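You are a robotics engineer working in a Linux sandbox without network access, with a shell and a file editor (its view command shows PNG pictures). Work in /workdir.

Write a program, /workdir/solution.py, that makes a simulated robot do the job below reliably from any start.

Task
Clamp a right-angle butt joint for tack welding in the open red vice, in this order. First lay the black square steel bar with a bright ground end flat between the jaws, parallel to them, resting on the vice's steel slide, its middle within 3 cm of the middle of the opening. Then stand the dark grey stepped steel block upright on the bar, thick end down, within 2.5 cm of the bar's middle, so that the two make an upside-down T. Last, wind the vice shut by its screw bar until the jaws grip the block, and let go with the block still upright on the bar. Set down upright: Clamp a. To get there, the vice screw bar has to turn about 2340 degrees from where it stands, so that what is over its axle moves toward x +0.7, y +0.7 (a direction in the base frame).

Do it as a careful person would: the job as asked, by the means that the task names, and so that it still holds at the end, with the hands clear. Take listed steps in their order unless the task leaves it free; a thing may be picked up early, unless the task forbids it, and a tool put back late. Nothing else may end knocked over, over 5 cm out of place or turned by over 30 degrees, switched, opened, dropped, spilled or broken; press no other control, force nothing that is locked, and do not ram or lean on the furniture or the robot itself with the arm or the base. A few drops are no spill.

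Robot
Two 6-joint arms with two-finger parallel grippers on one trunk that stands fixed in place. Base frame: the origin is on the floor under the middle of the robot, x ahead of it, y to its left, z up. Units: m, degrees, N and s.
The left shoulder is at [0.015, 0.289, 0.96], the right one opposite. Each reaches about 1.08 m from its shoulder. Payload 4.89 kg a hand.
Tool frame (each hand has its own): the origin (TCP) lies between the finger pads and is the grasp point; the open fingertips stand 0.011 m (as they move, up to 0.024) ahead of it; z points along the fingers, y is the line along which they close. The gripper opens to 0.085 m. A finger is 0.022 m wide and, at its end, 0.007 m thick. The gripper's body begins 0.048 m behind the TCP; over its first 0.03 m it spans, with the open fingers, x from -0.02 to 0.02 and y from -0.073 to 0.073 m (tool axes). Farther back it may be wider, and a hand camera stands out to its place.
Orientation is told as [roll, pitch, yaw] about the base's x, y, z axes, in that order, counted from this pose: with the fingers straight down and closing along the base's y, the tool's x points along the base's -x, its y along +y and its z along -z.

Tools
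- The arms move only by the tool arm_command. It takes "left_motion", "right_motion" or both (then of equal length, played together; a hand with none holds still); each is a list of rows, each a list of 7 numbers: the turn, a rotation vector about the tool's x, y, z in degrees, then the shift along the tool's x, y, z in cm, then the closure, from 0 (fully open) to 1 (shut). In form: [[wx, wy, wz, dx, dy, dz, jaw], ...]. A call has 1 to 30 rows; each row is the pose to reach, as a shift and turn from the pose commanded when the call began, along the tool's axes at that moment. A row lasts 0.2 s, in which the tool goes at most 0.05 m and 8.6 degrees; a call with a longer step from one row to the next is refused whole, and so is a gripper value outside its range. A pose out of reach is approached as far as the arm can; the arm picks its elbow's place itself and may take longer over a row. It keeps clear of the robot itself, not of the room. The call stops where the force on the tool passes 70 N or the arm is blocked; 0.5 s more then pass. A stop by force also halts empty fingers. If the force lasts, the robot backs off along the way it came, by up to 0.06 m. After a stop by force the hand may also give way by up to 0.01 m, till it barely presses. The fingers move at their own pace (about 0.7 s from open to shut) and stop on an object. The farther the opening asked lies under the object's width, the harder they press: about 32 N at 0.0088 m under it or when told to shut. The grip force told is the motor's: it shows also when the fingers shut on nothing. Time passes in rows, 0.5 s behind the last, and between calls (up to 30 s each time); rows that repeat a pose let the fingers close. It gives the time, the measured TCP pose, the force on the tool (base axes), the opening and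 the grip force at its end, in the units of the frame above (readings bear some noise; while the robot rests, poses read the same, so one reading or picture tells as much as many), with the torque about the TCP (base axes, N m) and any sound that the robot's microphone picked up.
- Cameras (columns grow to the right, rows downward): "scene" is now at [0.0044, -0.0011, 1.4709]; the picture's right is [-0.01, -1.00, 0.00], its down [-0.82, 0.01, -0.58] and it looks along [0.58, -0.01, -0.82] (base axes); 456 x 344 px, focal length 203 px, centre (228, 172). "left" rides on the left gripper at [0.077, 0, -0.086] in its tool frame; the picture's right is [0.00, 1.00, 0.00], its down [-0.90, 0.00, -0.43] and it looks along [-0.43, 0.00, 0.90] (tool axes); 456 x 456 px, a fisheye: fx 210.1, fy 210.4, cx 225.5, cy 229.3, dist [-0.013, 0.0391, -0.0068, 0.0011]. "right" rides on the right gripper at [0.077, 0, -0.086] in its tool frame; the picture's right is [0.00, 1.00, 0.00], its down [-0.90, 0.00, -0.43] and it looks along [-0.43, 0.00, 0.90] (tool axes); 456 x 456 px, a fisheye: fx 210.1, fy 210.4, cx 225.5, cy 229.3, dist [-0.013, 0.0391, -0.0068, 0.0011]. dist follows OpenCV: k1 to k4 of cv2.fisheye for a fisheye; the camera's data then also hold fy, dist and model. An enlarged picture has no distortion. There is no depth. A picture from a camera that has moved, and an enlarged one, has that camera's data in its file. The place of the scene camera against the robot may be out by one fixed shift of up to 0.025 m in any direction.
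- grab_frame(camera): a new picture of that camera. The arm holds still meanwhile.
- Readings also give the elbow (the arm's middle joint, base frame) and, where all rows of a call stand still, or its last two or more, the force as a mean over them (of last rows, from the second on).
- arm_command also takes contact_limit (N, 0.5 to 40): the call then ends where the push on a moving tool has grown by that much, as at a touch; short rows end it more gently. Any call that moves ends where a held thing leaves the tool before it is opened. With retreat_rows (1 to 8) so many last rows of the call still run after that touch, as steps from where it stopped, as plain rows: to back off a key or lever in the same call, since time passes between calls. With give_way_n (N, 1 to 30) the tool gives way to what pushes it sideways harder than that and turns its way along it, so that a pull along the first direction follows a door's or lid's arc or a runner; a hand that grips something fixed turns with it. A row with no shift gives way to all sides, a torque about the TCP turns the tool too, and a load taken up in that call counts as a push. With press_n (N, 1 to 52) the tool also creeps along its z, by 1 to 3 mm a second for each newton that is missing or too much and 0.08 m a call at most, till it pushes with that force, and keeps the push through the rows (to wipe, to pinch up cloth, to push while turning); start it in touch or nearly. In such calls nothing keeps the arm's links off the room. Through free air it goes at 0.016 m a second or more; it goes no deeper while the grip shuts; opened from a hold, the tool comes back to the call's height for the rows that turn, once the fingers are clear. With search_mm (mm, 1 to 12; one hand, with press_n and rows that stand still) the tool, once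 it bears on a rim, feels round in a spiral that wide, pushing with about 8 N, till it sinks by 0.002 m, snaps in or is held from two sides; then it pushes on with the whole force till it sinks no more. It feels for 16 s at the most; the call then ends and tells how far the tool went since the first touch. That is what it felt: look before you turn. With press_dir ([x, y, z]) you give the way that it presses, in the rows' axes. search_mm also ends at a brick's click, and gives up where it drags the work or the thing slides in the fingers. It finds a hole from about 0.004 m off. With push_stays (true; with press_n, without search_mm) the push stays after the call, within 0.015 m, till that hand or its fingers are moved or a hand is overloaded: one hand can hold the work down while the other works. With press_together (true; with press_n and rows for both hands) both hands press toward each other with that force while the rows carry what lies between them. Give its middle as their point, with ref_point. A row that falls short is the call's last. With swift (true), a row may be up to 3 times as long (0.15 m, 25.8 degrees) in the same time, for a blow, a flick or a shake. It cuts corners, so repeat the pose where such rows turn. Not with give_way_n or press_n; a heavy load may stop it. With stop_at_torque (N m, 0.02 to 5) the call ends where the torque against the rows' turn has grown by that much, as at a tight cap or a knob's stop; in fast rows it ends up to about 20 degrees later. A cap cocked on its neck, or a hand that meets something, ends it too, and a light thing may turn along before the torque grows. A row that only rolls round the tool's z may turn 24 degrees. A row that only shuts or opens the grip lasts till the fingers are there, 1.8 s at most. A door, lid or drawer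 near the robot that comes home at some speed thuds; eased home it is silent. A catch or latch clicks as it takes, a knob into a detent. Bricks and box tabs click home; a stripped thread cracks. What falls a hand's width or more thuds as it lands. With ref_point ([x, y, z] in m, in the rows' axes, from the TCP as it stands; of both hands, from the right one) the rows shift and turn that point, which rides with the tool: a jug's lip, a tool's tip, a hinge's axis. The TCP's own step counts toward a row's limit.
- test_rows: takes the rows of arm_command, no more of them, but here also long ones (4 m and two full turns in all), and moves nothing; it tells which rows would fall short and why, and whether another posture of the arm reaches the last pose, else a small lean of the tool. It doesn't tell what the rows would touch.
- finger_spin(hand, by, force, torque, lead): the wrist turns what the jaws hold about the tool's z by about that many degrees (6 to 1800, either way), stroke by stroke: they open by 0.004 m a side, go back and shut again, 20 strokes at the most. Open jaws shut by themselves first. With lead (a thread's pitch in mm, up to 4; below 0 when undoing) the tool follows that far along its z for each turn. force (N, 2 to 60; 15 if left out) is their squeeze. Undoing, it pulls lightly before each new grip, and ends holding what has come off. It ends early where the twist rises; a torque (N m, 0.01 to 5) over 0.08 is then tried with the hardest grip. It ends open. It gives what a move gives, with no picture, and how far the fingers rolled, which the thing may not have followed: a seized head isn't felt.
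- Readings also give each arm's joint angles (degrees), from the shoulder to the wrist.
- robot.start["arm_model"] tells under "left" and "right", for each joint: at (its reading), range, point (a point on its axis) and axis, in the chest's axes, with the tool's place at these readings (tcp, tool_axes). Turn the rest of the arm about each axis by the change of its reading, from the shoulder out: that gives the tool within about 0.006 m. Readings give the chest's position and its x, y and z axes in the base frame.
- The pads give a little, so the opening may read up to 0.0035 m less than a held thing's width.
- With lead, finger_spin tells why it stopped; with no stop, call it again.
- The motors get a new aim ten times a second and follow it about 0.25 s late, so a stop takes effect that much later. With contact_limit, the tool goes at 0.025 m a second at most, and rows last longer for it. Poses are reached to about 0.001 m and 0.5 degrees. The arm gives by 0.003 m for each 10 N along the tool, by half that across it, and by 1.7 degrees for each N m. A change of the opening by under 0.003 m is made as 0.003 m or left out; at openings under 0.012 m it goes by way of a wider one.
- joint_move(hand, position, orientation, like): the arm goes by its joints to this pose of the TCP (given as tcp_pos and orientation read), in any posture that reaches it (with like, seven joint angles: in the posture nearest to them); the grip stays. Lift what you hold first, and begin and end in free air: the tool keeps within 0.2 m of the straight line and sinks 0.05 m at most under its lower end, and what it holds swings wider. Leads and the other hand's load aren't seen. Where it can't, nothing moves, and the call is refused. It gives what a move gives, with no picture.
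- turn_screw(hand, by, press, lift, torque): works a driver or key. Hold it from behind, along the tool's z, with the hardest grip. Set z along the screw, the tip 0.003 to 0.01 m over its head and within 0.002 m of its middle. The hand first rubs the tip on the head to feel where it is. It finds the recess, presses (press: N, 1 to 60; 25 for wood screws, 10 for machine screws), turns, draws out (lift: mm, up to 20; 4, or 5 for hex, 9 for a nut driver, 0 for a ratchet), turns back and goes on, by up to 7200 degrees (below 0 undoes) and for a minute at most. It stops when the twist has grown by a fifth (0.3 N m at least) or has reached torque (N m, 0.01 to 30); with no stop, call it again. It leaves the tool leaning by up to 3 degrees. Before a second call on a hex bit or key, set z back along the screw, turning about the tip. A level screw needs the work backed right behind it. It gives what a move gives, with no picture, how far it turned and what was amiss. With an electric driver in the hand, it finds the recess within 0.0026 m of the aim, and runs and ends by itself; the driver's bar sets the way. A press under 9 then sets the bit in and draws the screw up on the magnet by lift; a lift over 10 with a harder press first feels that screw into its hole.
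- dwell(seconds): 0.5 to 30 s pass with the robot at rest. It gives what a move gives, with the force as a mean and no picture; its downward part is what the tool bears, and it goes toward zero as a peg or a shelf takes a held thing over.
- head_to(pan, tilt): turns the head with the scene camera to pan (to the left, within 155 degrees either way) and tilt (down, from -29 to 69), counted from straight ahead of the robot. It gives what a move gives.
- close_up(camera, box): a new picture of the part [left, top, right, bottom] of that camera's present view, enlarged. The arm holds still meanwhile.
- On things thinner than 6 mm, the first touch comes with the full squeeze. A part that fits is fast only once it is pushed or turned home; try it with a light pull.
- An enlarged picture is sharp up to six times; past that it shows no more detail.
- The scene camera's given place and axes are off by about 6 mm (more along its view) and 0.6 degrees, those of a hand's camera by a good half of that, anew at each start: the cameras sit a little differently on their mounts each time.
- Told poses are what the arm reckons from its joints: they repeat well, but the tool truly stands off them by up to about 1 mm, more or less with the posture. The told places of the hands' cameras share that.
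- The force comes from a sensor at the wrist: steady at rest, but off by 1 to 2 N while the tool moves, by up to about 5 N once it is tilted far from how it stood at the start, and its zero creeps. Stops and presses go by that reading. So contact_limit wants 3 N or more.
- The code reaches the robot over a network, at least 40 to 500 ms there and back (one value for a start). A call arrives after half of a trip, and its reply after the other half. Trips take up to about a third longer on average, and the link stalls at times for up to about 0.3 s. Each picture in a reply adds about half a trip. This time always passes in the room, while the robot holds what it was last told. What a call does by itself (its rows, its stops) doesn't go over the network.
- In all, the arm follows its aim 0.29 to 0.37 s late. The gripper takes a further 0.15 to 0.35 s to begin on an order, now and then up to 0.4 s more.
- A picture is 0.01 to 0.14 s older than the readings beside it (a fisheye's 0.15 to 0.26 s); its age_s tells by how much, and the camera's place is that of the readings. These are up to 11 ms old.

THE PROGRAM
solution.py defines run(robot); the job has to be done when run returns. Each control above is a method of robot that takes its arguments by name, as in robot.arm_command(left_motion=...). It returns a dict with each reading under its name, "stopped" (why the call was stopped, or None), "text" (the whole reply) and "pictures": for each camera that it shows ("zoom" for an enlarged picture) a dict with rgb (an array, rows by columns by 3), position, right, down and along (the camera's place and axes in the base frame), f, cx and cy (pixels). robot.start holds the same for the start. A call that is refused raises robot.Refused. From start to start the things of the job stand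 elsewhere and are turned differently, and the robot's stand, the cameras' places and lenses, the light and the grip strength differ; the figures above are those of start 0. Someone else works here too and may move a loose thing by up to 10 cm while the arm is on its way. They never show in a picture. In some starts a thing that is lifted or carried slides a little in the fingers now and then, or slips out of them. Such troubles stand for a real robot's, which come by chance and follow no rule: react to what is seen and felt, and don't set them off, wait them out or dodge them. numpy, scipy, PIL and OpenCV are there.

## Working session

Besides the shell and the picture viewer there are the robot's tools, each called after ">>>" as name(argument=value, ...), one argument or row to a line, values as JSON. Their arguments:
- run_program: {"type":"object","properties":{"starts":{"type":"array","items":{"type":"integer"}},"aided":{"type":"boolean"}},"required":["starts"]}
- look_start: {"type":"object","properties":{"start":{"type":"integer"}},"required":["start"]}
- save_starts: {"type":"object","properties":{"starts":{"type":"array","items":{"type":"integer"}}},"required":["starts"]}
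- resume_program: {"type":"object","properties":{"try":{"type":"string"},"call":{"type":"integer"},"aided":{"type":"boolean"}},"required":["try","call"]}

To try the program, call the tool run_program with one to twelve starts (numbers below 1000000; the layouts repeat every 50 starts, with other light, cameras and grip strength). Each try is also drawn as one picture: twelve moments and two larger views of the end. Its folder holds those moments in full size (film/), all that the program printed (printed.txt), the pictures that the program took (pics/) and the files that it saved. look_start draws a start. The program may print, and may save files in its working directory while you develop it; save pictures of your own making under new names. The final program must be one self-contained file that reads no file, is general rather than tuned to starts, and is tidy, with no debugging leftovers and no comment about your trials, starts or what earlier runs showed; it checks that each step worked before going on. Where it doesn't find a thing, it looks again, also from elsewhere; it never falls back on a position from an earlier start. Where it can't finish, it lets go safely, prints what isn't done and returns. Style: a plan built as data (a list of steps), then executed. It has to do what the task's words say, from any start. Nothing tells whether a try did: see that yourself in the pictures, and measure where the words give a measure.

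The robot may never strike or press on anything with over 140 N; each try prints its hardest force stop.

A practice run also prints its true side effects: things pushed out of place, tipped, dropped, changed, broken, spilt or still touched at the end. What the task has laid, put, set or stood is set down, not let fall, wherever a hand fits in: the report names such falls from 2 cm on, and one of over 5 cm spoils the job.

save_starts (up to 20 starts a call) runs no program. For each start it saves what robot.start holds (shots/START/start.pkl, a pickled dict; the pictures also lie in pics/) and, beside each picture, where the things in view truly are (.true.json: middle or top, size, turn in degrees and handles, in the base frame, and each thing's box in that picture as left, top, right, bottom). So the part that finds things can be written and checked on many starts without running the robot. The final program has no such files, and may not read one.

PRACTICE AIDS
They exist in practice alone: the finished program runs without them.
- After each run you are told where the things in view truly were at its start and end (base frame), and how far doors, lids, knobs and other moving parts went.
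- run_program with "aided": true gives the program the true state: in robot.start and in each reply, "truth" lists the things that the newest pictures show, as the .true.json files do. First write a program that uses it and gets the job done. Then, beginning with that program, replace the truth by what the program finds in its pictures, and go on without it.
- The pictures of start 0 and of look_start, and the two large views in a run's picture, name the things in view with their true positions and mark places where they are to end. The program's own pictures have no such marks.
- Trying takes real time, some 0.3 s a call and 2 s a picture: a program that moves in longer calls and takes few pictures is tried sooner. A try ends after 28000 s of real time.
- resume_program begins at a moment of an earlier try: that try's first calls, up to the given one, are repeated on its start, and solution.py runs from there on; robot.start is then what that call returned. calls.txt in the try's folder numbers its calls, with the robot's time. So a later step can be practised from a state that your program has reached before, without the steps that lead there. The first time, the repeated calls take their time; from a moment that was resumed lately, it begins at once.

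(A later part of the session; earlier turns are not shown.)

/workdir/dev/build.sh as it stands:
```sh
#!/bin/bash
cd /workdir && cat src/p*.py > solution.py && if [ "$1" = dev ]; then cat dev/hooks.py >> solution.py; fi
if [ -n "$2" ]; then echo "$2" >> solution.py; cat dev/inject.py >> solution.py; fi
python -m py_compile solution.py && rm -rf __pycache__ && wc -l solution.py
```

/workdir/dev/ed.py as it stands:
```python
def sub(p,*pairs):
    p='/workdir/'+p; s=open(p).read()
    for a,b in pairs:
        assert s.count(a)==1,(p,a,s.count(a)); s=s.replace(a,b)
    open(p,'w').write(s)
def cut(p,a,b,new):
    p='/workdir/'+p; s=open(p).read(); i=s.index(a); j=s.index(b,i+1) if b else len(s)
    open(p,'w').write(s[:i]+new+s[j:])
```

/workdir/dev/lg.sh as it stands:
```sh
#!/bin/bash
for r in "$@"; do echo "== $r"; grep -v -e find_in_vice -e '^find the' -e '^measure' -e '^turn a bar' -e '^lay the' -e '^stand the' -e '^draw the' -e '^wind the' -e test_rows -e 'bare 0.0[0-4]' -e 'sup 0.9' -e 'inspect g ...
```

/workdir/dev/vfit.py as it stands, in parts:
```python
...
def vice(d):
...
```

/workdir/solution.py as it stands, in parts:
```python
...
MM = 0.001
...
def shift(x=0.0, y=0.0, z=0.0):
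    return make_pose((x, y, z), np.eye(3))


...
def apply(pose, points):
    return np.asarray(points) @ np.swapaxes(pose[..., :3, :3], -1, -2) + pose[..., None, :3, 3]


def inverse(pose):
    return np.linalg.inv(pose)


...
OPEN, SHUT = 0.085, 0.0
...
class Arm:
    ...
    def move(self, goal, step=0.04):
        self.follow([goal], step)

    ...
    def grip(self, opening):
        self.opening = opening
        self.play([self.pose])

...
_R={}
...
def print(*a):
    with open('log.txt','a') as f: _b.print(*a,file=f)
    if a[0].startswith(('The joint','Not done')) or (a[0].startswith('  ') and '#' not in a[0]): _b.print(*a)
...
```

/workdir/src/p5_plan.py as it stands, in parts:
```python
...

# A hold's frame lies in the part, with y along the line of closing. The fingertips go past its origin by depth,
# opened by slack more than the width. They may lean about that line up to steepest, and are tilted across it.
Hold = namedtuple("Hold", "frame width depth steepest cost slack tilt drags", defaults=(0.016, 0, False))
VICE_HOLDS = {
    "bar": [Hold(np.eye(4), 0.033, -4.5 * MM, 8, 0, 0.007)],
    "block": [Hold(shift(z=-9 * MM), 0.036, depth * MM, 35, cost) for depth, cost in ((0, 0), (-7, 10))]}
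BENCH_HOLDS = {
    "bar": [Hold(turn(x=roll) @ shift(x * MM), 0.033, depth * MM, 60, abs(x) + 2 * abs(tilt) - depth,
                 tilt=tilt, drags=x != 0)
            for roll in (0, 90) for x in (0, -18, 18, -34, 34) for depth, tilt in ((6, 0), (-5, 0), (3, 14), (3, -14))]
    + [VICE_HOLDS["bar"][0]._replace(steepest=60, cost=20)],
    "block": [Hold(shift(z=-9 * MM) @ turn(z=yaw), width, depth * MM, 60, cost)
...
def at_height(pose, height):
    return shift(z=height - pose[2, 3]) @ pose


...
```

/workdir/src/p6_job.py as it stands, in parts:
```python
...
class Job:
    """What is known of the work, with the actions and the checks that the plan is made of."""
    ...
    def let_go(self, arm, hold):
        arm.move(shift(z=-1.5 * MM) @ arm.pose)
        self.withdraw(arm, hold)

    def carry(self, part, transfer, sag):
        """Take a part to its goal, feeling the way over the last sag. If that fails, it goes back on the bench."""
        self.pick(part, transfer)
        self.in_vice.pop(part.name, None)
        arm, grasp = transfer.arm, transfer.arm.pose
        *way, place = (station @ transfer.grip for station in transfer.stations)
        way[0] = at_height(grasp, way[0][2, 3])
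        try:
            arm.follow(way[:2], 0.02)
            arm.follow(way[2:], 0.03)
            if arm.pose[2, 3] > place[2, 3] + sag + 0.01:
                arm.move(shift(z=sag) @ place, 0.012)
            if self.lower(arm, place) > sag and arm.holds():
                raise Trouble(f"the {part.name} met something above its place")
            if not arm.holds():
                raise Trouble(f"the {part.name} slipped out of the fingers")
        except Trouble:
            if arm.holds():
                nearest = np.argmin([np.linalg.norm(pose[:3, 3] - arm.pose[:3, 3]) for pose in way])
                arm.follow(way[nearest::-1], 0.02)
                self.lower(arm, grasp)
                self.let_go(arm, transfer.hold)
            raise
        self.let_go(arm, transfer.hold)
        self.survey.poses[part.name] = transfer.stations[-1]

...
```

>>> run_program(
  starts=[100,101,102,103,104,105,106,107,108,109,122,138],
)

```text
start 100: the program ran to its end; ended at 487 s after 222 calls; force stops 0; side effects: none; picture: runs/025_start100/film.png
truly, at the start (base frame, m): ground steel billet middle [0.828, -0.255, 0.736], turned -45.0 degrees; vice jaw middle [0.544, -0.007, 0.79], slid to 0.07 (shut 0.0, open 0.08); spare clamp jaw middle [0.794, 0.11, 0.763], turned -76.0 degrees; vice screw bar middle [0.491, 0.046, 0.766], turned to 4200.0 degrees (shut 0.0, open 200.0); current dial middle [0.846, -0.337, 0.83], turned to 0.0 degrees (shut 0.0, open 180.0); welder power switch middle [0.916, -0.266, 0.83], turned to 0.0 degrees (shut 0.0, open 90.0)
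truly, at the end (base frame, m): ground steel billet middle [0.585, -0.046, 0.798], turned -45.0 degrees; vice jaw middle [0.573, -0.035, 0.79], slid to 0.0295 (shut 0.0, open 0.08); spare clamp jaw middle [0.582, -0.045, 0.858], turned -45.0 degrees; vice screw bar middle [0.52, 0.017, 0.766], turned to 1770.3 degrees (shut 0.0, open 200.0)
truly, parts that move: vice jaw slides from 0 (shut) to 80 (open) mm: 70 at the start, 29.5 to 70 on the way, 29.5 at the end; vice screw bar turns from 0 (shut) to 200 (open) degrees: 4200 at the start, 1770.3 to 4200 on the way, 1770.3 at the end; current dial turns from 0 (shut) to 180 (open) degrees: 0 at the start, 0 to 0 on the way, 0 at the end; welder power switch turns from 0 (shut) to 90 (open) degrees: 0 at the start, 0 to 0 on the way, 0 at the end; welding tool arm slides from 0 (shut) to 68 (open) mm: -0 at the start, -0 to -0 on the way, -0 at the end; welding arm outer link turns from 0 (shut) to -200 (open) degrees: 0 at the start, 0 to 0 on the way, 0 at the end; torch trigger slides from 0 (shut) to 6 (open) mm: -0 at the start, -0 to -0 on the way, -0 at the end
The joint is clamped.

start 101: the program ran to its end; ended at 1076 s after 482 calls; force stops 0; side effects: none; picture: runs/025_start101/film.png
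truly, at the start (base frame, m): ground steel billet middle [0.77, -0.215, 0.736], turned -45.0 degrees; vice jaw middle [0.509, -0.042, 0.79], slid to 0.07 (shut 0.0, open 0.08); spare clamp jaw middle [0.812, 0.047, 0.763], turned 72.0 degrees; vice screw bar middle [0.456, 0.011, 0.766], turned to 4200.0 degrees (shut 0.0, open 200.0); current dial middle [0.811, -0.372, 0.83], turned to 0.0 degrees (shut 0.0, open 180.0); welder power switch middle [0.881, -0.301, 0.83], turned to 0.0 degrees (shut 0.0, open 90.0)
truly, at the end (base frame, m): ground steel billet middle [0.55, -0.082, 0.798], turned 135.0 degrees; vice jaw middle [0.537, -0.071, 0.79], slid to 0.0295 (shut 0.0, open 0.08); spare clamp jaw middle [0.548, -0.079, 0.858], turned 135.0 degrees; vice screw bar middle [0.485, -0.018, 0.766], turned to 1770.8 degrees (shut 0.0, open 200.0)
truly, parts that move: vice jaw slides from 0 (shut) to 80 (open) mm: 70 at the start, 29.5 to 70 on the way, 29.5 at the end; vice screw bar turns from 0 (shut) to 200 (open) degrees: 4200 at the start, 1770.8 to 4200 on the way, 1770.8 at the end; current dial turns from 0 (shut) to 180 (open) degrees: 0 at the start, 0 to 0 on the way, 0 at the end; welder power switch turns from 0 (shut) to 90 (open) degrees: 0 at the start, 0 to 0 on the way, 0 at the end; welding tool arm slides from 0 (shut) to 68 (open) mm: -0 at the start, -0 to -0 on the way, -0 at the end; welding arm outer link turns from 0 (shut) to -200 (open) degrees: 0 at the start, 0 to 0 on the way, 0 at the end; torch trigger slides from 0 (shut) to 6 (open) mm: -0 at the start, -0 to -0 on the way, -0 at the end
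  stopped in row 4 (right hand): the held thing left the tool; the commanded pose is now the measured one
  stopped in row 6 (right hand): the held thing left the tool; the commanded pose is now the measured one
  the bar lies with another side up than before
  stopped in row 4 (right hand): the held thing left the tool; the commanded pose is now the measured one
  the bar is not where it was seen
The joint is clamped.

start 102: the program ran to its end; ended at 601 s after 266 calls; force stops 0; side effects: none; picture: runs/025_start102/film.png
truly, at the start (base frame, m): ground steel billet middle [0.906, -0.077, 0.736], turned -45.0 degrees; vice jaw middle [0.509, -0.042, 0.79], slid to 0.07 (shut 0.0, open 0.08); spare clamp jaw middle [0.857, 0.074, 0.763], turned 94.0 degrees; vice screw bar middle [0.456, 0.011, 0.766], turned to 4200.0 degrees (shut 0.0, open 200.0); current dial middle [0.811, -0.372, 0.83], turned to 0.0 degrees (shut 0.0, open 180.0); welder power switch middle [0.881, -0.301, 0.83], turned to 0.0 degrees (shut 0.0, open 90.0)
truly, at the end (base frame, m): ground steel billet middle [0.55, -0.083, 0.798], turned -44.0 degrees; vice jaw middle [0.537, -0.071, 0.79], slid to 0.0295 (shut 0.0, open 0.08); spare clamp jaw middle [0.547, -0.08, 0.858], turned 135.0 degrees; vice screw bar middle [0.485, -0.018, 0.766], turned to 1769.3 degrees (shut 0.0, open 200.0)
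truly, parts that move: vice jaw slides from 0 (shut) to 80 (open) mm: 70 at the start, 29.5 to 70 on the way, 29.5 at the end; vice screw bar turns from 0 (shut) to 200 (open) degrees: 4200 at the start, 1769.3 to 4200 on the way, 1769.3 at the end; current dial turns from 0 (shut) to 180 (open) degrees: 0 at the start, 0 to 0 on the way, 0 at the end; welder power switch turns from 0 (shut) to 90 (open) degrees: 0 at the start, 0 to 0 on the way, 0 at the end; welding tool arm slides from 0 (shut) to 68 (open) mm: -0 at the start, -0 to -0 on the way, -0 at the end; welding arm outer link turns from 0 (shut) to -200 (open) degrees: 0 at the start, 0 to 0 on the way, 0 at the end; torch trigger slides from 0 (shut) to 6 (open) mm: -0 at the start, -0 to -0 on the way, -0 at the end
  the bar is not where it was seen
The joint is clamped.

start 103: the program ran to its end; ended at 1155 s after 549 calls; force stops 0; side effects: none; picture: runs/025_start103/film.png
truly, at the start (base frame, m): ground steel billet middle [0.868, -0.12, 0.736], turned -45.0 degrees; vice jaw middle [0.544, -0.077, 0.79], slid to 0.07 (shut 0.0, open 0.08); spare clamp jaw middle [0.745, -0.039, 0.763], turned -128.0 degrees; vice screw bar middle [0.491, -0.025, 0.766], turned to 4200.0 degrees (shut 0.0, open 200.0); current dial middle [0.846, -0.407, 0.83], turned to 0.0 degrees (shut 0.0, open 180.0); welder power switch middle [0.916, -0.336, 0.83], turned to 0.0 degrees (shut 0.0, open 90.0); hand welding shield middle [1.025, -0.53, 1.039], turned -135.0 degrees
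truly, at the end (base frame, m): ground steel billet middle [0.584, -0.117, 0.798], turned 135.0 degrees; vice jaw middle [0.573, -0.106, 0.79], slid to 0.0296 (shut 0.0, open 0.08); spare clamp jaw middle [0.582, -0.116, 0.858], turned -45.0 degrees; vice screw bar middle [0.52, -0.053, 0.766], turned to 1773.3 degrees (shut 0.0, open 200.0)
truly, parts that move: vice jaw slides from 0 (shut) to 80 (open) mm: 70 at the start, 29.6 to 70 on the way, 29.6 at the end; vice screw bar turns from 0 (shut) to 200 (open) degrees: 4200 at the start, 1773.3 to 4200 on the way, 1773.3 at the end; current dial turns from 0 (shut) to 180 (open) degrees: 0 at the start, 0 to 0 on the way, 0 at the end; welder power switch turns from 0 (shut) to 90 (open) degrees: 0 at the start, 0 to 0 on the way, 0 at the end; welding tool arm slides from 0 (shut) to 68 (open) mm: -0 at the start, -0 to -0 on the way, -0 at the end; welding arm outer link turns from 0 (shut) to -200 (open) degrees: 0 at the start, 0 to 0 on the way, 0 at the end; torch trigger slides from 0 (shut) to 6 (open) mm: -0 at the start, -0 to -0 on the way, -0 at the end
  the fingers did not close squarely on the bar
  stopped in row 13 (right hand): the held thing left the tool; the commanded pose is now the measured one
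  the fingers met something on their way to the bar
  the bar lies with another side up than before
  stopped in row 17 (right hand): the held thing left the tool; the commanded pose is now the measured one
  the bar lies with another side up than before
The joint is clamped.

start 104: the program ran to its end; ended at 582 s after 302 calls; force stops 0; side effects: none; picture: runs/025_start104/film.png
truly, at the start (base frame, m): ground steel billet middle [0.906, -0.183, 0.736], turned -45.0 degrees; vice jaw middle [0.509, -0.113, 0.79], slid to 0.07 (shut 0.0, open 0.08); spare clamp jaw middle [0.829, 0.023, 0.763], turned -87.0 degrees; vice screw bar middle [0.456, -0.06, 0.766], turned to 4200.0 degrees (shut 0.0, open 200.0); current dial middle [0.811, -0.443, 0.83], turned to 0.0 degrees (shut 0.0, open 180.0); welder power switch middle [0.881, -0.372, 0.83], turned to 0.0 degrees (shut 0.0, open 90.0); hand welding shield middle [0.99, -0.565, 1.039], turned -135.0 degrees
truly, at the end (base frame, m): ground steel billet middle [0.55, -0.152, 0.798], turned -45.0 degrees; vice jaw middle [0.537, -0.141, 0.79], slid to 0.0295 (shut 0.0, open 0.08); spare clamp jaw middle [0.547, -0.151, 0.858], turned -45.0 degrees; vice screw bar middle [0.485, -0.089, 0.766], turned to 1770.8 degrees (shut 0.0, open 200.0)
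truly, parts that move: vice jaw slides from 0 (shut) to 80 (open) mm: 70 at the start, 29.5 to 70 on the way, 29.5 at the end; vice screw bar turns from 0 (shut) to 200 (open) degrees: 4200 at the start, 1770.8 to 4200 on the way, 1770.8 at the end; current dial turns from 0 (shut) to 180 (open) degrees: 0 at the start, 0 to 0 on the way, 0 at the end; welder power switch turns from 0 (shut) to 90 (open) degrees: 0 at the start, 0 to 0 on the way, 0 at the end; welding tool arm slides from 0 (shut) to 68 (open) mm: -0 at the start, -0 to -0 on the way, -0 at the end; welding arm outer link turns from 0 (shut) to -200 (open) degrees: 0 at the start, 0 to 0 on the way, 0 at the end; torch trigger slides from 0 (shut) to 6 (open) mm: -0 at the start, -0 to -0 on the way, -0 at the end
  stopped in row 5 (right hand): the held thing left the tool; the commanded pose is now the measured one
  stopped in row 4 (left hand): the held thing left the tool; the commanded pose is now the measured one
The joint is clamped.

start 105: the program ran to its end; ended at 1084 s after 535 calls; force stops 0; side effects: none; picture: runs/025_start105/film.png
truly, at the start (base frame, m): ground steel billet middle [0.98, -0.074, 0.736], turned -45.0 degrees; vice jaw middle [0.509, -0.113, 0.79], slid to 0.07 (shut 0.0, open 0.08); spare clamp jaw middle [0.836, 0.097, 0.763], turned 43.0 degrees; vice screw bar middle [0.456, -0.06, 0.766], turned to 4200.0 degrees (shut 0.0, open 200.0); current dial middle [0.811, -0.443, 0.83], turned to 0.0 degrees (shut 0.0, open 180.0); welder power switch middle [0.881, -0.372, 0.83], turned to 0.0 degrees (shut 0.0, open 90.0)
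truly, at the end (base frame, m): ground steel billet middle [0.551, -0.154, 0.798], turned -46.0 degrees; vice jaw middle [0.537, -0.141, 0.79], slid to 0.0295 (shut 0.0, open 0.08); spare clamp jaw middle [0.547, -0.15, 0.858], turned -45.0 degrees; vice screw bar middle [0.485, -0.089, 0.766], turned to 1769.1 degrees (shut 0.0, open 200.0)
truly, parts that move: vice jaw slides from 0 (shut) to 80 (open) mm: 70 at the start, 29.5 to 70 on the way, 29.5 at the end; vice screw bar turns from 0 (shut) to 200 (open) degrees: 4200 at the start, 1769.1 to 4200 on the way, 1769.1 at the end; current dial turns from 0 (shut) to 180 (open) degrees: 0 at the start, 0 to 0 on the way, 0 at the end; welder power switch turns from 0 (shut) to 90 (open) degrees: 0 at the start, 0 to 0 on the way, 0 at the end; welding tool arm slides from 0 (shut) to 68 (open) mm: -0 at the start, -0 to -0 on the way, -0 at the end; welding arm outer link turns from 0 (shut) to -200 (open) degrees: 0 at the start, 0 to 0 on the way, 0 at the end; torch trigger slides from 0 (shut) to 6 (open) mm: -0 at the start, -0 to -0 on the way, -0 at the end
  stopped in row 8 (right hand): the held thing left the tool; the commanded pose is now the measured one
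  the bar lies with another side up than before
  stopped in row 14 (right hand): the held thing left the tool; the commanded pose is now the measured one
  stopped in row 5 (right hand): the held thing left the tool; the commanded pose is now the measured one
  stopped in row 5 (right hand): the held thing left the tool; the commanded pose is now the measured one
The joint is clamped.

start 106: the program ran to its end; ended at 637 s after 300 calls; force stops 0; side effects: none; picture: runs/025_start106/film.png
truly, at the start (base frame, m): ground steel billet middle [0.854, -0.374, 0.736], turned -45.0 degrees; vice jaw middle [0.58, -0.113, 0.79], slid to 0.07 (shut 0.0, open 0.08); spare clamp jaw middle [0.933, -0.028, 0.763], turned -176.0 degrees; vice screw bar middle [0.527, -0.06, 0.766], turned to 4200.0 degrees (shut 0.0, open 200.0); current dial middle [0.881, -0.443, 0.83], turned to 0.0 degrees (shut 0.0, open 180.0); welder power switch middle [0.952, -0.372, 0.83], turned to 0.0 degrees (shut 0.0, open 90.0)
truly, at the end (base frame, m): ground steel billet middle [0.621, -0.154, 0.798], turned -46.0 degrees; vice jaw middle [0.608, -0.141, 0.79], slid to 0.0295 (shut 0.0, open 0.08); spare clamp jaw middle [0.617, -0.151, 0.858], turned 135.0 degrees; vice screw bar middle [0.555, -0.089, 0.766], turned to 1769.9 degrees (shut 0.0, open 200.0)
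truly, parts that move: vice jaw slides from 0 (shut) to 80 (open) mm: 70 at the start, 29.5 to 70 on the way, 29.5 at the end; vice screw bar turns from 0 (shut) to 200 (open) degrees: 4200 at the start, 1769.9 to 4200 on the way, 1769.9 at the end; current dial turns from 0 (shut) to 180 (open) degrees: 0 at the start, 0 to 0 on the way, 0 at the end; welder power switch turns from 0 (shut) to 90 (open) degrees: 0 at the start, 0 to 0 on the way, 0 at the end; welding tool arm slides from 0 (shut) to 68 (open) mm: -0 at the start, -0 to -0 on the way, -0 at the end; welding arm outer link turns from 0 (shut) to -200 (open) degrees: 0 at the start, 0 to 0 on the way, 0 at the end; torch trigger slides from 0 (shut) to 6 (open) mm: -0 at the start, -0 to -0 on the way, -0 at the end
  stopped in row 14 (right hand): the held thing left the tool; the commanded pose is now the measured one
The joint is clamped.

start 107: the program ran to its end; ended at 1132 s after 584 calls; force stops 0; side effects: none; picture: runs/025_start107/film.png
truly, at the start (base frame, m): ground steel billet middle [0.763, -0.258, 0.736], turned -45.0 degrees; vice jaw middle [0.544, -0.077, 0.79], slid to 0.07 (shut 0.0, open 0.08); spare clamp jaw middle [0.952, 0.17, 0.763], turned 114.0 degrees; vice screw bar middle [0.491, -0.025, 0.766], turned to 4200.0 degrees (shut 0.0, open 200.0); current dial middle [0.846, -0.407, 0.83], turned to 0.0 degrees (shut 0.0, open 180.0); welder power switch middle [0.916, -0.337, 0.83], turned to 0.0 degrees (shut 0.0, open 90.0); hand welding shield middle [1.025, -0.53, 1.039], turned -135.0 degrees
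truly, at the end (base frame, m): ground steel billet middle [0.584, -0.118, 0.798], turned 135.0 degrees; vice jaw middle [0.573, -0.106, 0.79], slid to 0.0295 (shut 0.0, open 0.08); spare clamp jaw middle [0.582, -0.115, 0.858], turned 135.0 degrees; vice screw bar middle [0.52, -0.053, 0.766], turned to 1770.5 degrees (shut 0.0, open 200.0)
truly, parts that move: vice jaw slides from 0 (shut) to 80 (open) mm: 70 at the start, 29.5 to 70 on the way, 29.5 at the end; vice screw bar turns from 0 (shut) to 200 (open) degrees: 4200 at the start, 1770.5 to 4200 on the way, 1770.5 at the end; current dial turns from 0 (shut) to 180 (open) degrees: 0 at the start, 0 to 0 on the way, 0 at the end; welder power switch turns from 0 (shut) to 90 (open) degrees: 0 at the start, 0 to 0 on the way, 0 at the end; welding tool arm slides from 0 (shut) to 68 (open) mm: -0 at the start, -0 to -0 on the way, -0 at the end; welding arm outer link turns from 0 (shut) to -200 (open) degrees: 0 at the start, 0 to 0 on the way, 0 at the end; torch trigger slides from 0 (shut) to 6 (open) mm: -0 at the start, -0 to -0 on the way, -0 at the end
  stopped in row 4 (right hand): the held thing left the tool; the commanded pose is now the measured one
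  stopped in row 7 (right hand): the held thing left the tool; the commanded pose is now the measured one
  the bar lies with another side up than before
  the bar lies with another side up than before
  stopped in row 18 (right hand): the held thing left the tool; the commanded pose is now the measured one
  the bar lies with another side up than before
The joint is clamped.

start 108: the program ran to its end; ended at 562 s after 246 calls; force stops 0; side effects: none; picture: runs/025_start108/film.png
truly, at the start (base frame, m): ground steel billet middle [0.934, -0.018, 0.736], turned -45.0 degrees; vice jaw middle [0.615, -0.077, 0.79], slid to 0.07 (shut 0.0, open 0.08); spare clamp jaw middle [0.832, -0.13, 0.763], turned -59.0 degrees; vice screw bar middle [0.562, -0.025, 0.766], turned to 4200.0 degrees (shut 0.0, open 200.0); current dial middle [0.917, -0.407, 0.83], turned to 0.0 degrees (shut 0.0, open 180.0); welder power switch middle [0.987, -0.337, 0.83], turned to 0.0 degrees (shut 0.0, open 90.0); hand welding shield middle [1.096, -0.53, 1.039], turned -135.0 degrees
truly, at the end (base frame, m): ground steel billet middle [0.657, -0.118, 0.798], turned -45.0 degrees; vice jaw middle [0.644, -0.106, 0.79], slid to 0.0295 (shut 0.0, open 0.08); spare clamp jaw middle [0.652, -0.116, 0.858], turned -45.0 degrees; vice screw bar middle [0.591, -0.053, 0.766], turned to 1769.9 degrees (shut 0.0, open 200.0)
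truly, parts that move: vice jaw slides from 0 (shut) to 80 (open) mm: 70 at the start, 29.5 to 70 on the way, 29.5 at the end; vice screw bar turns from 0 (shut) to 200 (open) degrees: 4200 at the start, 1769.9 to 4200 on the way, 1769.9 at the end; current dial turns from 0 (shut) to 180 (open) degrees: 0 at the start, 0 to 0 on the way, 0 at the end; welder power switch turns from 0 (shut) to 90 (open) degrees: 0 at the start, 0 to 0 on the way, 0 at the end; welding tool arm slides from 0 (shut) to 68 (open) mm: -0 at the start, -0 to -0 on the way, -0 at the end; welding arm outer link turns from 0 (shut) to -200 (open) degrees: 0 at the start, 0 to 0 on the way, 0 at the end; torch trigger slides from 0 (shut) to 6 (open) mm: -0 at the start, -0 to -0 on the way, -0 at the end
  the bar is not where it was seen
The joint is clamped.

start 109: the program ran to its end; ended at 410 s after 196 calls; force stops 0; side effects: none; picture: runs/025_start109/film.png
truly, at the start (base frame, m): ground steel billet middle [0.716, -0.059, 0.736], turned -45.0 degrees; vice jaw middle [0.509, -0.042, 0.79], slid to 0.07 (shut 0.0, open 0.08); spare clamp jaw middle [0.781, 0.096, 0.763], turned 112.0 degrees; vice screw bar middle [0.456, 0.011, 0.766], turned to 4200.0 degrees (shut 0.0, open 200.0); current dial middle [0.811, -0.372, 0.83], turned to 0.0 degrees (shut 0.0, open 180.0)
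truly, at the end (base frame, m): ground steel billet middle [0.549, -0.083, 0.798], turned -45.0 degrees; vice jaw middle [0.537, -0.071, 0.79], slid to 0.0295 (shut 0.0, open 0.08); spare clamp jaw middle [0.546, -0.08, 0.858], turned 135.0 degrees; vice screw bar middle [0.485, -0.018, 0.766], turned to 1771.7 degrees (shut 0.0, open 200.0)
truly, parts that move: vice jaw slides from 0 (shut) to 80 (open) mm: 70 at the start, 29.5 to 70 on the way, 29.5 at the end; vice screw bar turns from 0 (shut) to 200 (open) degrees: 4200 at the start, 1771.7 to 4200 on the way, 1771.7 at the end; current dial turns from 0 (shut) to 180 (open) degrees: 0 at the start, 0 to 0 on the way, 0 at the end; welder power switch turns from 0 (shut) to 90 (open) degrees: 0 at the start, 0 to 0 on the way, 0 at the end; welding tool arm slides from 0 (shut) to 68 (open) mm: -0 at the start, -0 to -0 on the way, -0 at the end; welding arm outer link turns from 0 (shut) to -200 (open) degrees: 0 at the start, 0 to 0 on the way, 0 at the end; torch trigger slides from 0 (shut) to 6 (open) mm: -0 at the start, -0 to -0 on the way, -0 at the end
The joint is clamped.

start 122: the program ran to its end; ended at 660 s after 326 calls; force stops 0; side effects: none; picture: runs/025_start122/film.png
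truly, at the start (base frame, m): ground steel billet middle [0.867, 0.052, 0.736], turned -45.0 degrees; vice jaw middle [0.544, -0.077, 0.79], slid to 0.07 (shut 0.0, open 0.08); spare clamp jaw middle [0.897, 0.007, 0.763], turned 155.0 degrees; vice screw bar middle [0.491, -0.025, 0.766], turned to 4200.0 degrees (shut 0.0, open 200.0); current dial middle [0.846, -0.407, 0.83], turned to 0.0 degrees (shut 0.0, open 180.0)
truly, at the end (base frame, m): ground steel billet middle [0.586, -0.12, 0.798], turned 135.0 degrees; vice jaw middle [0.573, -0.106, 0.79], slid to 0.0296 (shut 0.0, open 0.08); spare clamp jaw middle [0.582, -0.116, 0.858], turned 135.0 degrees; vice screw bar middle [0.52, -0.053, 0.766], turned to 1773.2 degrees (shut 0.0, open 200.0)
truly, parts that move: vice jaw slides from 0 (shut) to 80 (open) mm: 70 at the start, 29.6 to 70 on the way, 29.6 at the end; vice screw bar turns from 0 (shut) to 200 (open) degrees: 4200 at the start, 1773.2 to 4200 on the way, 1773.2 at the end; current dial turns from 0 (shut) to 180 (open) degrees: 0 at the start, 0 to 0 on the way, 0 at the end; welder power switch turns from 0 (shut) to 90 (open) degrees: 0 at the start, 0 to 0 on the way, 0 at the end; welding tool arm slides from 0 (shut) to 68 (open) mm: -0 at the start, -0 to -0 on the way, -0 at the end; welding arm outer link turns from 0 (shut) to -200 (open) degrees: 0 at the start, 0 to 0 on the way, 0 at the end; torch trigger slides from 0 (shut) to 6 (open) mm: -0 at the start, -0 to -0 on the way, -0 at the end
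  stopped in row 13 (right hand): the held thing left the tool; the commanded pose is now the measured one
  stopped in row 5 (right hand): the held thing left the tool; the commanded pose is now the measured one
The joint is clamped.

start 138: the program ran to its end; ended at 504 s after 221 calls; force stops 0; side effects: none; picture: runs/025_start138/film.png
truly, at the start (base frame, m): ground steel billet middle [0.642, -0.286, 0.736], turned -45.0 degrees; vice jaw middle [0.509, -0.113, 0.79], slid to 0.07 (shut 0.0, open 0.08); spare clamp jaw middle [0.738, -0.138, 0.763], turned 20.0 degrees; vice screw bar middle [0.456, -0.06, 0.766], turned to 4200.0 degrees (shut 0.0, open 200.0); current dial middle [0.811, -0.443, 0.83], turned to 0.0 degrees (shut 0.0, open 180.0)
truly, at the end (base frame, m): ground steel billet middle [0.548, -0.153, 0.798], turned -45.0 degrees; vice jaw middle [0.537, -0.141, 0.79], slid to 0.0295 (shut 0.0, open 0.08); spare clamp jaw middle [0.547, -0.151, 0.858], turned -45.0 degrees; vice screw bar middle [0.485, -0.089, 0.766], turned to 1769.5 degrees (shut 0.0, open 200.0)
truly, parts that move: vice jaw slides from 0 (shut) to 80 (open) mm: 70 at the start, 29.5 to 70 on the way, 29.5 at the end; vice screw bar turns from 0 (shut) to 200 (open) degrees: 4200 at the start, 1769.5 to 4200 on the way, 1769.5 at the end; current dial turns from 0 (shut) to 180 (open) degrees: 0 at the start, 0 to 0 on the way, 0 at the end; welder power switch turns from 0 (shut) to 90 (open) degrees: 0 at the start, 0 to 0 on the way, 0 at the end; welding tool arm slides from 0 (shut) to 68 (open) mm: -0 at the start, -0 to -0 on the way, -0 at the end; welding arm outer link turns from 0 (shut) to -200 (open) degrees: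 0 at the start, 0 to 0 on the way, 0 at the end; torch trigger slides from 0 (shut) to 6 (open) mm: -0 at the start, -0 to -0 on the way, -0 at the end
The joint is clamped.
```

```bash
cd /workdir; for f in runs/025_*/log.txt runs/020_*72/log.txt runs/019_start8/log.txt; do awk -v f=$(basename $(dirname $f)) 'BEGIN{printf "%s:",f} /plan .* (left|right)/{split($8,h,","); p=substr($4,1,2) h[3] (($11~/goal\(-/)?"V":"")} /picked/{t=substr($1,3); F=$6; live=1} /STOP at/{s=$5; u=substr($1,3)} /left the tool/{split(s,a,"[(,]"); printf " [%s SLIP %ds %d,%d,%d]",p,u-t,a[2],a[3],a[4]; live=0} / lower /{if(live) printf " [%s %s]",p,$4; live=0} END{print " F" F}' $f; done; dev/lg.sh 025_start103 | sed -n '3,24p'
```

```text
025_start100: [ba3 1.3] [ba-5V 1.2] [bl0V 0.8] F38.4
025_start101: [ba-5V SLIP 5s 209,59,53] [ba-5V SLIP 4s 208,59,67] [ba-5 -2.7] [ba-5V SLIP 6s 210,0,53] [ba-5V 3.4] [bl0V 5.8] F43.7
025_start102: [ba6 0.4] [ba-5V 0.7] [bl0V 0.9] F33.9
025_start103: [ba-5V SLIP 6s 49,1,65] [ba6 0.7] [ba-5 SLIP 4s 176,141,-49] [ba-5 -2.7] [ba-5V 2.1] [bl0V 5.0] F28.6
025_start104: [ba-5V SLIP 2s 236,214,-50] [ba-5V 2.7] [bl0V SLIP 5s 89,149,66] [bl0V 3.7] F23.1
025_start105: [ba6 0.3] [ba-5V SLIP 5s 71,80,66] [ba-5 -3.6] [ba-5V SLIP 7s -2,0,67] [ba3 4.3] [ba-5V SLIP 2s 221,0,-50] [ba-5V SLIP 1s 222,0,-50] [ba-5V 0.9] [bl0V 3.6] F24.7
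025_start106: [ba3 3.7] [ba-5V SLIP 6s -3,0,66] [ba3 4.0] [ba-5V 2.7] [bl0V 3.8] F32.9
025_start107: [ba-5V SLIP 1s 210,29,-49] [ba-5V SLIP 3s 183,24,66] [ba3 2.2] [ba-5 -3.5] [ba-5 SLIP 5s 222,-15,-54] [ba-5 -3.3] [ba-5V 0.8] [bl0V 0.7] F26.9
025_start108: [ba-5V 5.0] [bl0V 0.9] F44.4
025_start109: [ba-5V 1.0] [bl0V 0.6] F37.6
025_start122: [ba-5 4.9] [ba-5V SLIP 7s 26,0,66] [ba-5V SLIP 2s 241,26,-49] [ba-5V 0.3] [bl0V 3.6] F26.9
025_start138: [ba-5 -0.0] [ba-5V 1.0] [bl0V 0.2] F35.0
020_start72: [ba-5 0.5] [ba-5V SLIP 5s 100,161,-49] [ba-5V 0.9] [bl0V 6.6] F28.5
019_start8: [ba-5 11.1] [ba-5V SLIP 7s 14,0,67] [ba-5 SLIP 2s 189,-17,-44] [ba-5 SLIP 5s 205,1,-54] [ba-5 SLIP 2s 197,67,-45] [ba-5 -2.2] [ba-5V 2.3] [bl0V 3.5] F36.9
t92 c68 survey 4 {'block': '(46.0,168.8,-81.0 h-84 t0)', 'bar': '(190.2,199.0,-108.0 h90 t0)'}
t106 c70 plan bar right h90 lean0 hold(0,33,-5,t0) via(150,150) hi146 goal(-36,0) c-10
  the fingers did not close squarely on the bar
t191 c118 survey 4 {'bar': '(92.2,213.7,-108.0 h92 t0)', 'block': '(45.8,168.9,-81.0 h-85 t0)'}
t201 c120 plan bar right h92 lean0 hold(0,33,-5,t0) via(150,150) hi146 goal(-36,0) c-7
t214 c127 likeness 0.95
t223 c133 picked bar 0.0327 28.9
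t229 c135 STOP at (49.4,1.3,65.4 h-90 t180) [-0.1 -1.1 -0.3] 0.0
  stopped in row 13 (right hand): the held thing left the tool
t283 c170 survey 4 {'bar': '(77.8,147.0,-108.0 h-156 t0)', 'block': '(44.1,172.9,-81.0 h-80 t0)'}
t298 c172 plan bar left h24 lean14 hold(0,33,3,t-14) via(150,180) hi30 goal(150,180) c42
t316 c176 pick bar d [-0.6 -1.1  0. ] sup 0.85
t319 c179 pick bar d [-0.5 -0.   0. ] sup 0.89
t319 c179 likeness 0.25
  the fingers met something on their way to the bar
t384 c219 survey 4 {'bar': '(80.2,141.0,-108.0 h-150 t0)', 'block': '(44.5,170.7,-81.0 h-81 t0)'}
t398 c221 plan bar right h30 lean0 hold(-34,33,6,t0) via(150,180) hi5 goal(150,180) c3
t437 c228 likeness 0.28
t446 c234 picked bar 0.0333 28.6
t451 c236 lower 0.7 [ 0.3 -1.  -6.1] 0.0333
t463 c243 plan bar right h30 lean0 hold(0,33,-5,t0) via(150,150) hi146 goal(-36,0) c-7
t484 c250 likeness 0.26
```

```bash
cd /workdir/dev && cp -r ../src ../src_025 && python - <<'EOF'
from ed import *
cut('src/p5_plan.py','# A hold\'s frame lies','BENCH_HOLDS','''# A hold's frame lies in the part, with y along the line of closing. The fingertips go past its origin by depth,
# opened by slack more than the width. They may lean about that line up to steepest, and are tilted across it.
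# With a firm hold on the bar, the knuckles meet the jaws' tops while the bar is still a little short of the slide.
Hold = namedtuple("Hold", "frame width depth steepest cost slack tilt drags short", defaults=(0.016, 0, False, 0))
FIRM_HOLD = Hold(np.eye(4), 0.033, 2.5 * MM, 8, 0, 0.007, short=7 * MM)
TIP_HOLD = Hold(np.eye(4), 0.033, -4.5 * MM, 8, 50, 0.007)
VICE_HOLDS = {
    "bar": [FIRM_HOLD, TIP_HOLD],
    "block": [Hold(shift(z=-9 * MM), 0.036, depth * MM, 35, cost) for depth, cost in ((0, 0), (-7, 10))]}
''')
sub('src/p5_plan.py',('[VICE_HOLDS["bar"][0]._replace(steepest=60, cost=20)]','[TIP_HOLD._replace(steepest=60, cost=20)]'))
sub('src/p6_job.py',
('''        arm.move(shift(z=-1.5 * MM) @ arm.pose)
''','''        """Leave a part on what bears it. If the hand stands short of that, the part slides down in the eased grip."""
        if hold.short:
            arm.grip(arm.width - 0.5 * MM)
        else:
            arm.move(shift(z=-1.5 * MM) @ arm.pose)
'''),
('''        way[0] = at_height(grasp, way[0][2, 3])
''','''        way[0], place = at_height(grasp, way[0][2, 3]), shift(z=transfer.hold.short) @ place
'''))
EOF
cd .. && dev/build.sh dev && cat >> solution.py <<'EOF'
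_R['cap']=112
_lg=Job.let_go
def _lg2(j,A,h):
    if h.short:
        r=j.robot; w=A.width; A.move(shift(z=1.5*MM)@A.pose)
        for d in (None,3,2,1.5,1,0.5,0):
            if d is not None: A.grip(SHUT); A.grip(w-d*MM)
            x=r.dwell(seconds=0.5); print('  ease',d,x[A.side+'_force'],x[A.side+'_gripper_width'],x[A.side+'_finger_force'],[(apply(inverse(j.vice.pose),[t['centre']])[0]*1e3).round(1) for t in x.get('truth',[]) if t['name'][:5]=='groun'])
            if d is not None and x[A.side+'_force'][2]>-3: break
    _lg(j,A,h)
Job.let_go=_lg2
EOF
```

```text
1480 solution.py
```

>>> run_program(
  starts=[109,110],
  aided=true,
)

```text
start 109: the program ran to its end; ended at 169 s after 113 calls; force stops 0; side effects: none; picture: runs/026_start109/film.png
truly, at the start (base frame, m): ground steel billet middle [0.716, -0.059, 0.736], turned -45.0 degrees; vice jaw middle [0.509, -0.042, 0.79], slid to 0.07 (shut 0.0, open 0.08); spare clamp jaw middle [0.781, 0.096, 0.763], turned 112.0 degrees; vice screw bar middle [0.456, 0.011, 0.766], turned to 4200.0 degrees (shut 0.0, open 200.0); current dial middle [0.811, -0.372, 0.83], turned to 0.0 degrees (shut 0.0, open 180.0)
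truly, at the end (base frame, m): ground steel billet middle [0.532, -0.066, 0.798], turned -44.0 degrees; vice jaw middle [0.509, -0.042, 0.79], slid to 0.07 (shut 0.0, open 0.08); spare clamp jaw middle [0.781, 0.096, 0.763], turned 112.0 degrees; vice screw bar middle [0.456, 0.011, 0.766], turned to 4200.0 degrees (shut 0.0, open 200.0)
truly, parts that move: vice jaw slides from 0 (shut) to 80 (open) mm: 70 at the start, 70 to 70 on the way, 70 at the end; vice screw bar turns from 0 (shut) to 200 (open) degrees: 4200 at the start, 4200 to 4200 on the way, 4200 at the end; current dial turns from 0 (shut) to 180 (open) degrees: 0 at the start, 0 to 0 on the way, 0 at the end; welder power switch turns from 0 (shut) to 90 (open) degrees: 0 at the start, 0 to 0 on the way, 0 at the end; welding tool arm slides from 0 (shut) to 68 (open) mm: -0 at the start, -0 to -0 on the way, -0 at the end; welding arm outer link turns from 0 (shut) to -200 (open) degrees: 0 at the start, 0 to 0 on the way, 0 at the end; torch trigger slides from 0 (shut) to 6 (open) mm: -0 at the start, -0 to -0 on the way, -0 at the end
  ease None [0.1, 0.4, -7.2] 0.0333 37.6 [array([-36.1,  -0.1, -38.2])]
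  ease 3 [-0.2, 0.5, -7.1] 0.0326 12.3 [array([-36.1,  -0.1, -38.2])]
  ease 2 [-0.4, 0.5, -4.9] 0.0326 4.9 [array([-36.1,  -0.1, -47.2])]
  ease 1.5 [0.0, 0.8, 0.3] 0.0326 4.4 [array([-36.1,  -0.1, -47.2])]
Not done: dev cap

start 110: the program ran to its end; ended at 164 s after 113 calls; force stops 0; side effects: none; picture: runs/026_start110/film.png
truly, at the start (base frame, m): ground steel billet middle [0.762, -0.178, 0.736], turned -45.0 degrees; vice jaw middle [0.473, -0.077, 0.79], slid to 0.07 (shut 0.0, open 0.08); spare clamp jaw middle [0.655, -0.027, 0.763], turned -165.0 degrees; vice screw bar middle [0.421, -0.025, 0.766], turned to 4200.0 degrees (shut 0.0, open 200.0); current dial middle [0.775, -0.407, 0.83], turned to 0.0 degrees (shut 0.0, open 180.0); welder power switch middle [0.846, -0.336, 0.83], turned to 0.0 degrees (shut 0.0, open 90.0); hand welding shield middle [0.955, -0.53, 1.039], turned -135.0 degrees
truly, at the end (base frame, m): ground steel billet middle [0.498, -0.102, 0.798], turned -45.0 degrees; vice jaw middle [0.473, -0.077, 0.79], slid to 0.07 (shut 0.0, open 0.08); spare clamp jaw middle [0.655, -0.027, 0.763], turned -165.0 degrees; vice screw bar middle [0.421, -0.025, 0.766], turned to 4200.0 degrees (shut 0.0, open 200.0); current dial middle [0.775, -0.407, 0.83], turned to 0.0 degrees (shut 0.0, open 180.0)
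truly, parts that move: vice jaw slides from 0 (shut) to 80 (open) mm: 70 at the start, 70 to 70 on the way, 70 at the end; vice screw bar turns from 0 (shut) to 200 (open) degrees: 4200 at the start, 4200 to 4200 on the way, 4200 at the end; current dial turns from 0 (shut) to 180 (open) degrees: 0 at the start, 0 to 0 on the way, 0 at the end; welder power switch turns from 0 (shut) to 90 (open) degrees: 0 at the start, 0 to 0 on the way, 0 at the end; welding tool arm slides from 0 (shut) to 68 (open) mm: -0 at the start, -0 to -0 on the way, -0 at the end; welding arm outer link turns from 0 (shut) to -200 (open) degrees: 0 at the start, 0 to 0 on the way, 0 at the end; torch trigger slides from 0 (shut) to 6 (open) mm: -0 at the start, -0 to -0 on the way, -0 at the end
  ease None [0.2, 0.5, -7.5] 0.0328 27.9 [array([-35.4,  -0.3, -40.4])]
  ease 3 [0.2, 0.4, -7.2] 0.0328 12.0 [array([-35.4,  -0.3, -40.4])]
  ease 2 [0.4, 0.3, -7.9] 0.0328 9.3 [array([-36.1,   0.5, -40.4])]
  ease 1.5 [0.1, 0.0, -7.0] 0.0328 5.7 [array([-36.1,   0.5, -46.4])]
  ease 1 [1.4, 1.4, -0.4] 0.0328 3.3 [array([-36.1,   0.5, -47.4])]
Not done: dev cap
```

```bash
cd /workdir; for r in runs/026*; do dev/lg.sh $(basename $r) | grep -v ease; done
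```

```text
== 026_start109
t64 c51 vice 10 (557.8,-91.3,845.2 h-45 t0) gap 71.6 sup 0.86
t88 c68 survey 4 {'block': '(25.6,289.4,-81.0 h156 t0)', 'bar': '(90.1,134.0,-108.0 h90 t0)'}
t99 c70 plan bar left h90 lean0 hold(0,33,2,t0) via(90,150) hi146 goal(-36,0) c-16
t126 c83 picked bar 0.0333 38.5
t137 c88 lower 0.6 [ 0.1  1.2 -5.3] 0.0333
Not done: dev cap
t168 c113 end
== 026_start110
t60 c51 vice 10 (523.2,-126.8,845.4 h-45 t0) gap 71.6 sup 0.81
t83 c68 survey 4 {'bar': '(206.4,133.3,-108.0 h90 t0)', 'block': '(23.3,163.6,-81.0 h-119 t0)'}
t94 c70 plan bar right h-90 lean0 hold(0,33,2,t0) via(120,150) hi146 goal(-36,-0) c-11
t120 c83 picked bar 0.0328 27.9
t131 c88 lower 0.9 [-0.6  0.1 -5.7] 0.0328
Not done: dev cap
t164 c113 end
```

```bash
cd /workdir; ls; wc -l src/*; diff -r src src_025 | head -150
```

```text
dev
pics
runs
shots
solution.py
src
src_025
start0
    6 src/p0_doc.py
  102 src/p1_geometry.py
   82 src/p2_shapes.py
  403 src/p3_vision.py
  146 src/p4_arm.py
  210 src/p5_plan.py
  464 src/p6_job.py
 1413 total
diff -r src/p5_plan.py src_025/p5_plan.py
12,15c12
< # With a firm hold on the bar, the knuckles meet the jaws' tops while the bar is still a little short of the slide.
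< Hold = namedtuple("Hold", "frame width depth steepest cost slack tilt drags short", defaults=(0.016, 0, False, 0))
< FIRM_HOLD = Hold(np.eye(4), 0.033, 2.5 * MM, 8, 0, 0.007, short=7 * MM)
< TIP_HOLD = Hold(np.eye(4), 0.033, -4.5 * MM, 8, 50, 0.007)
---
> Hold = namedtuple("Hold", "frame width depth steepest cost slack tilt drags", defaults=(0.016, 0, False))
17c14
<     "bar": [FIRM_HOLD, TIP_HOLD],
---
>     "bar": [Hold(np.eye(4), 0.033, -4.5 * MM, 8, 0, 0.007)],
23c20
<     + [TIP_HOLD._replace(steepest=60, cost=20)],
---
>     + [VICE_HOLDS["bar"][0]._replace(steepest=60, cost=20)],
diff -r src/p6_job.py src_025/p6_job.py
240,244c240
<         """Leave a part on what bears it. If the hand stands short of that, the part slides down in the eased grip."""
<         if hold.short:
<             arm.grip(arm.width - 0.5 * MM)
<         else:
<             arm.move(shift(z=-1.5 * MM) @ arm.pose)
---
>         arm.move(shift(z=-1.5 * MM) @ arm.pose)
253c249
<         way[0], place = at_height(grasp, way[0][2, 3]), shift(z=transfer.hold.short) @ place
---
>         way[0] = at_height(grasp, way[0][2, 3])
```

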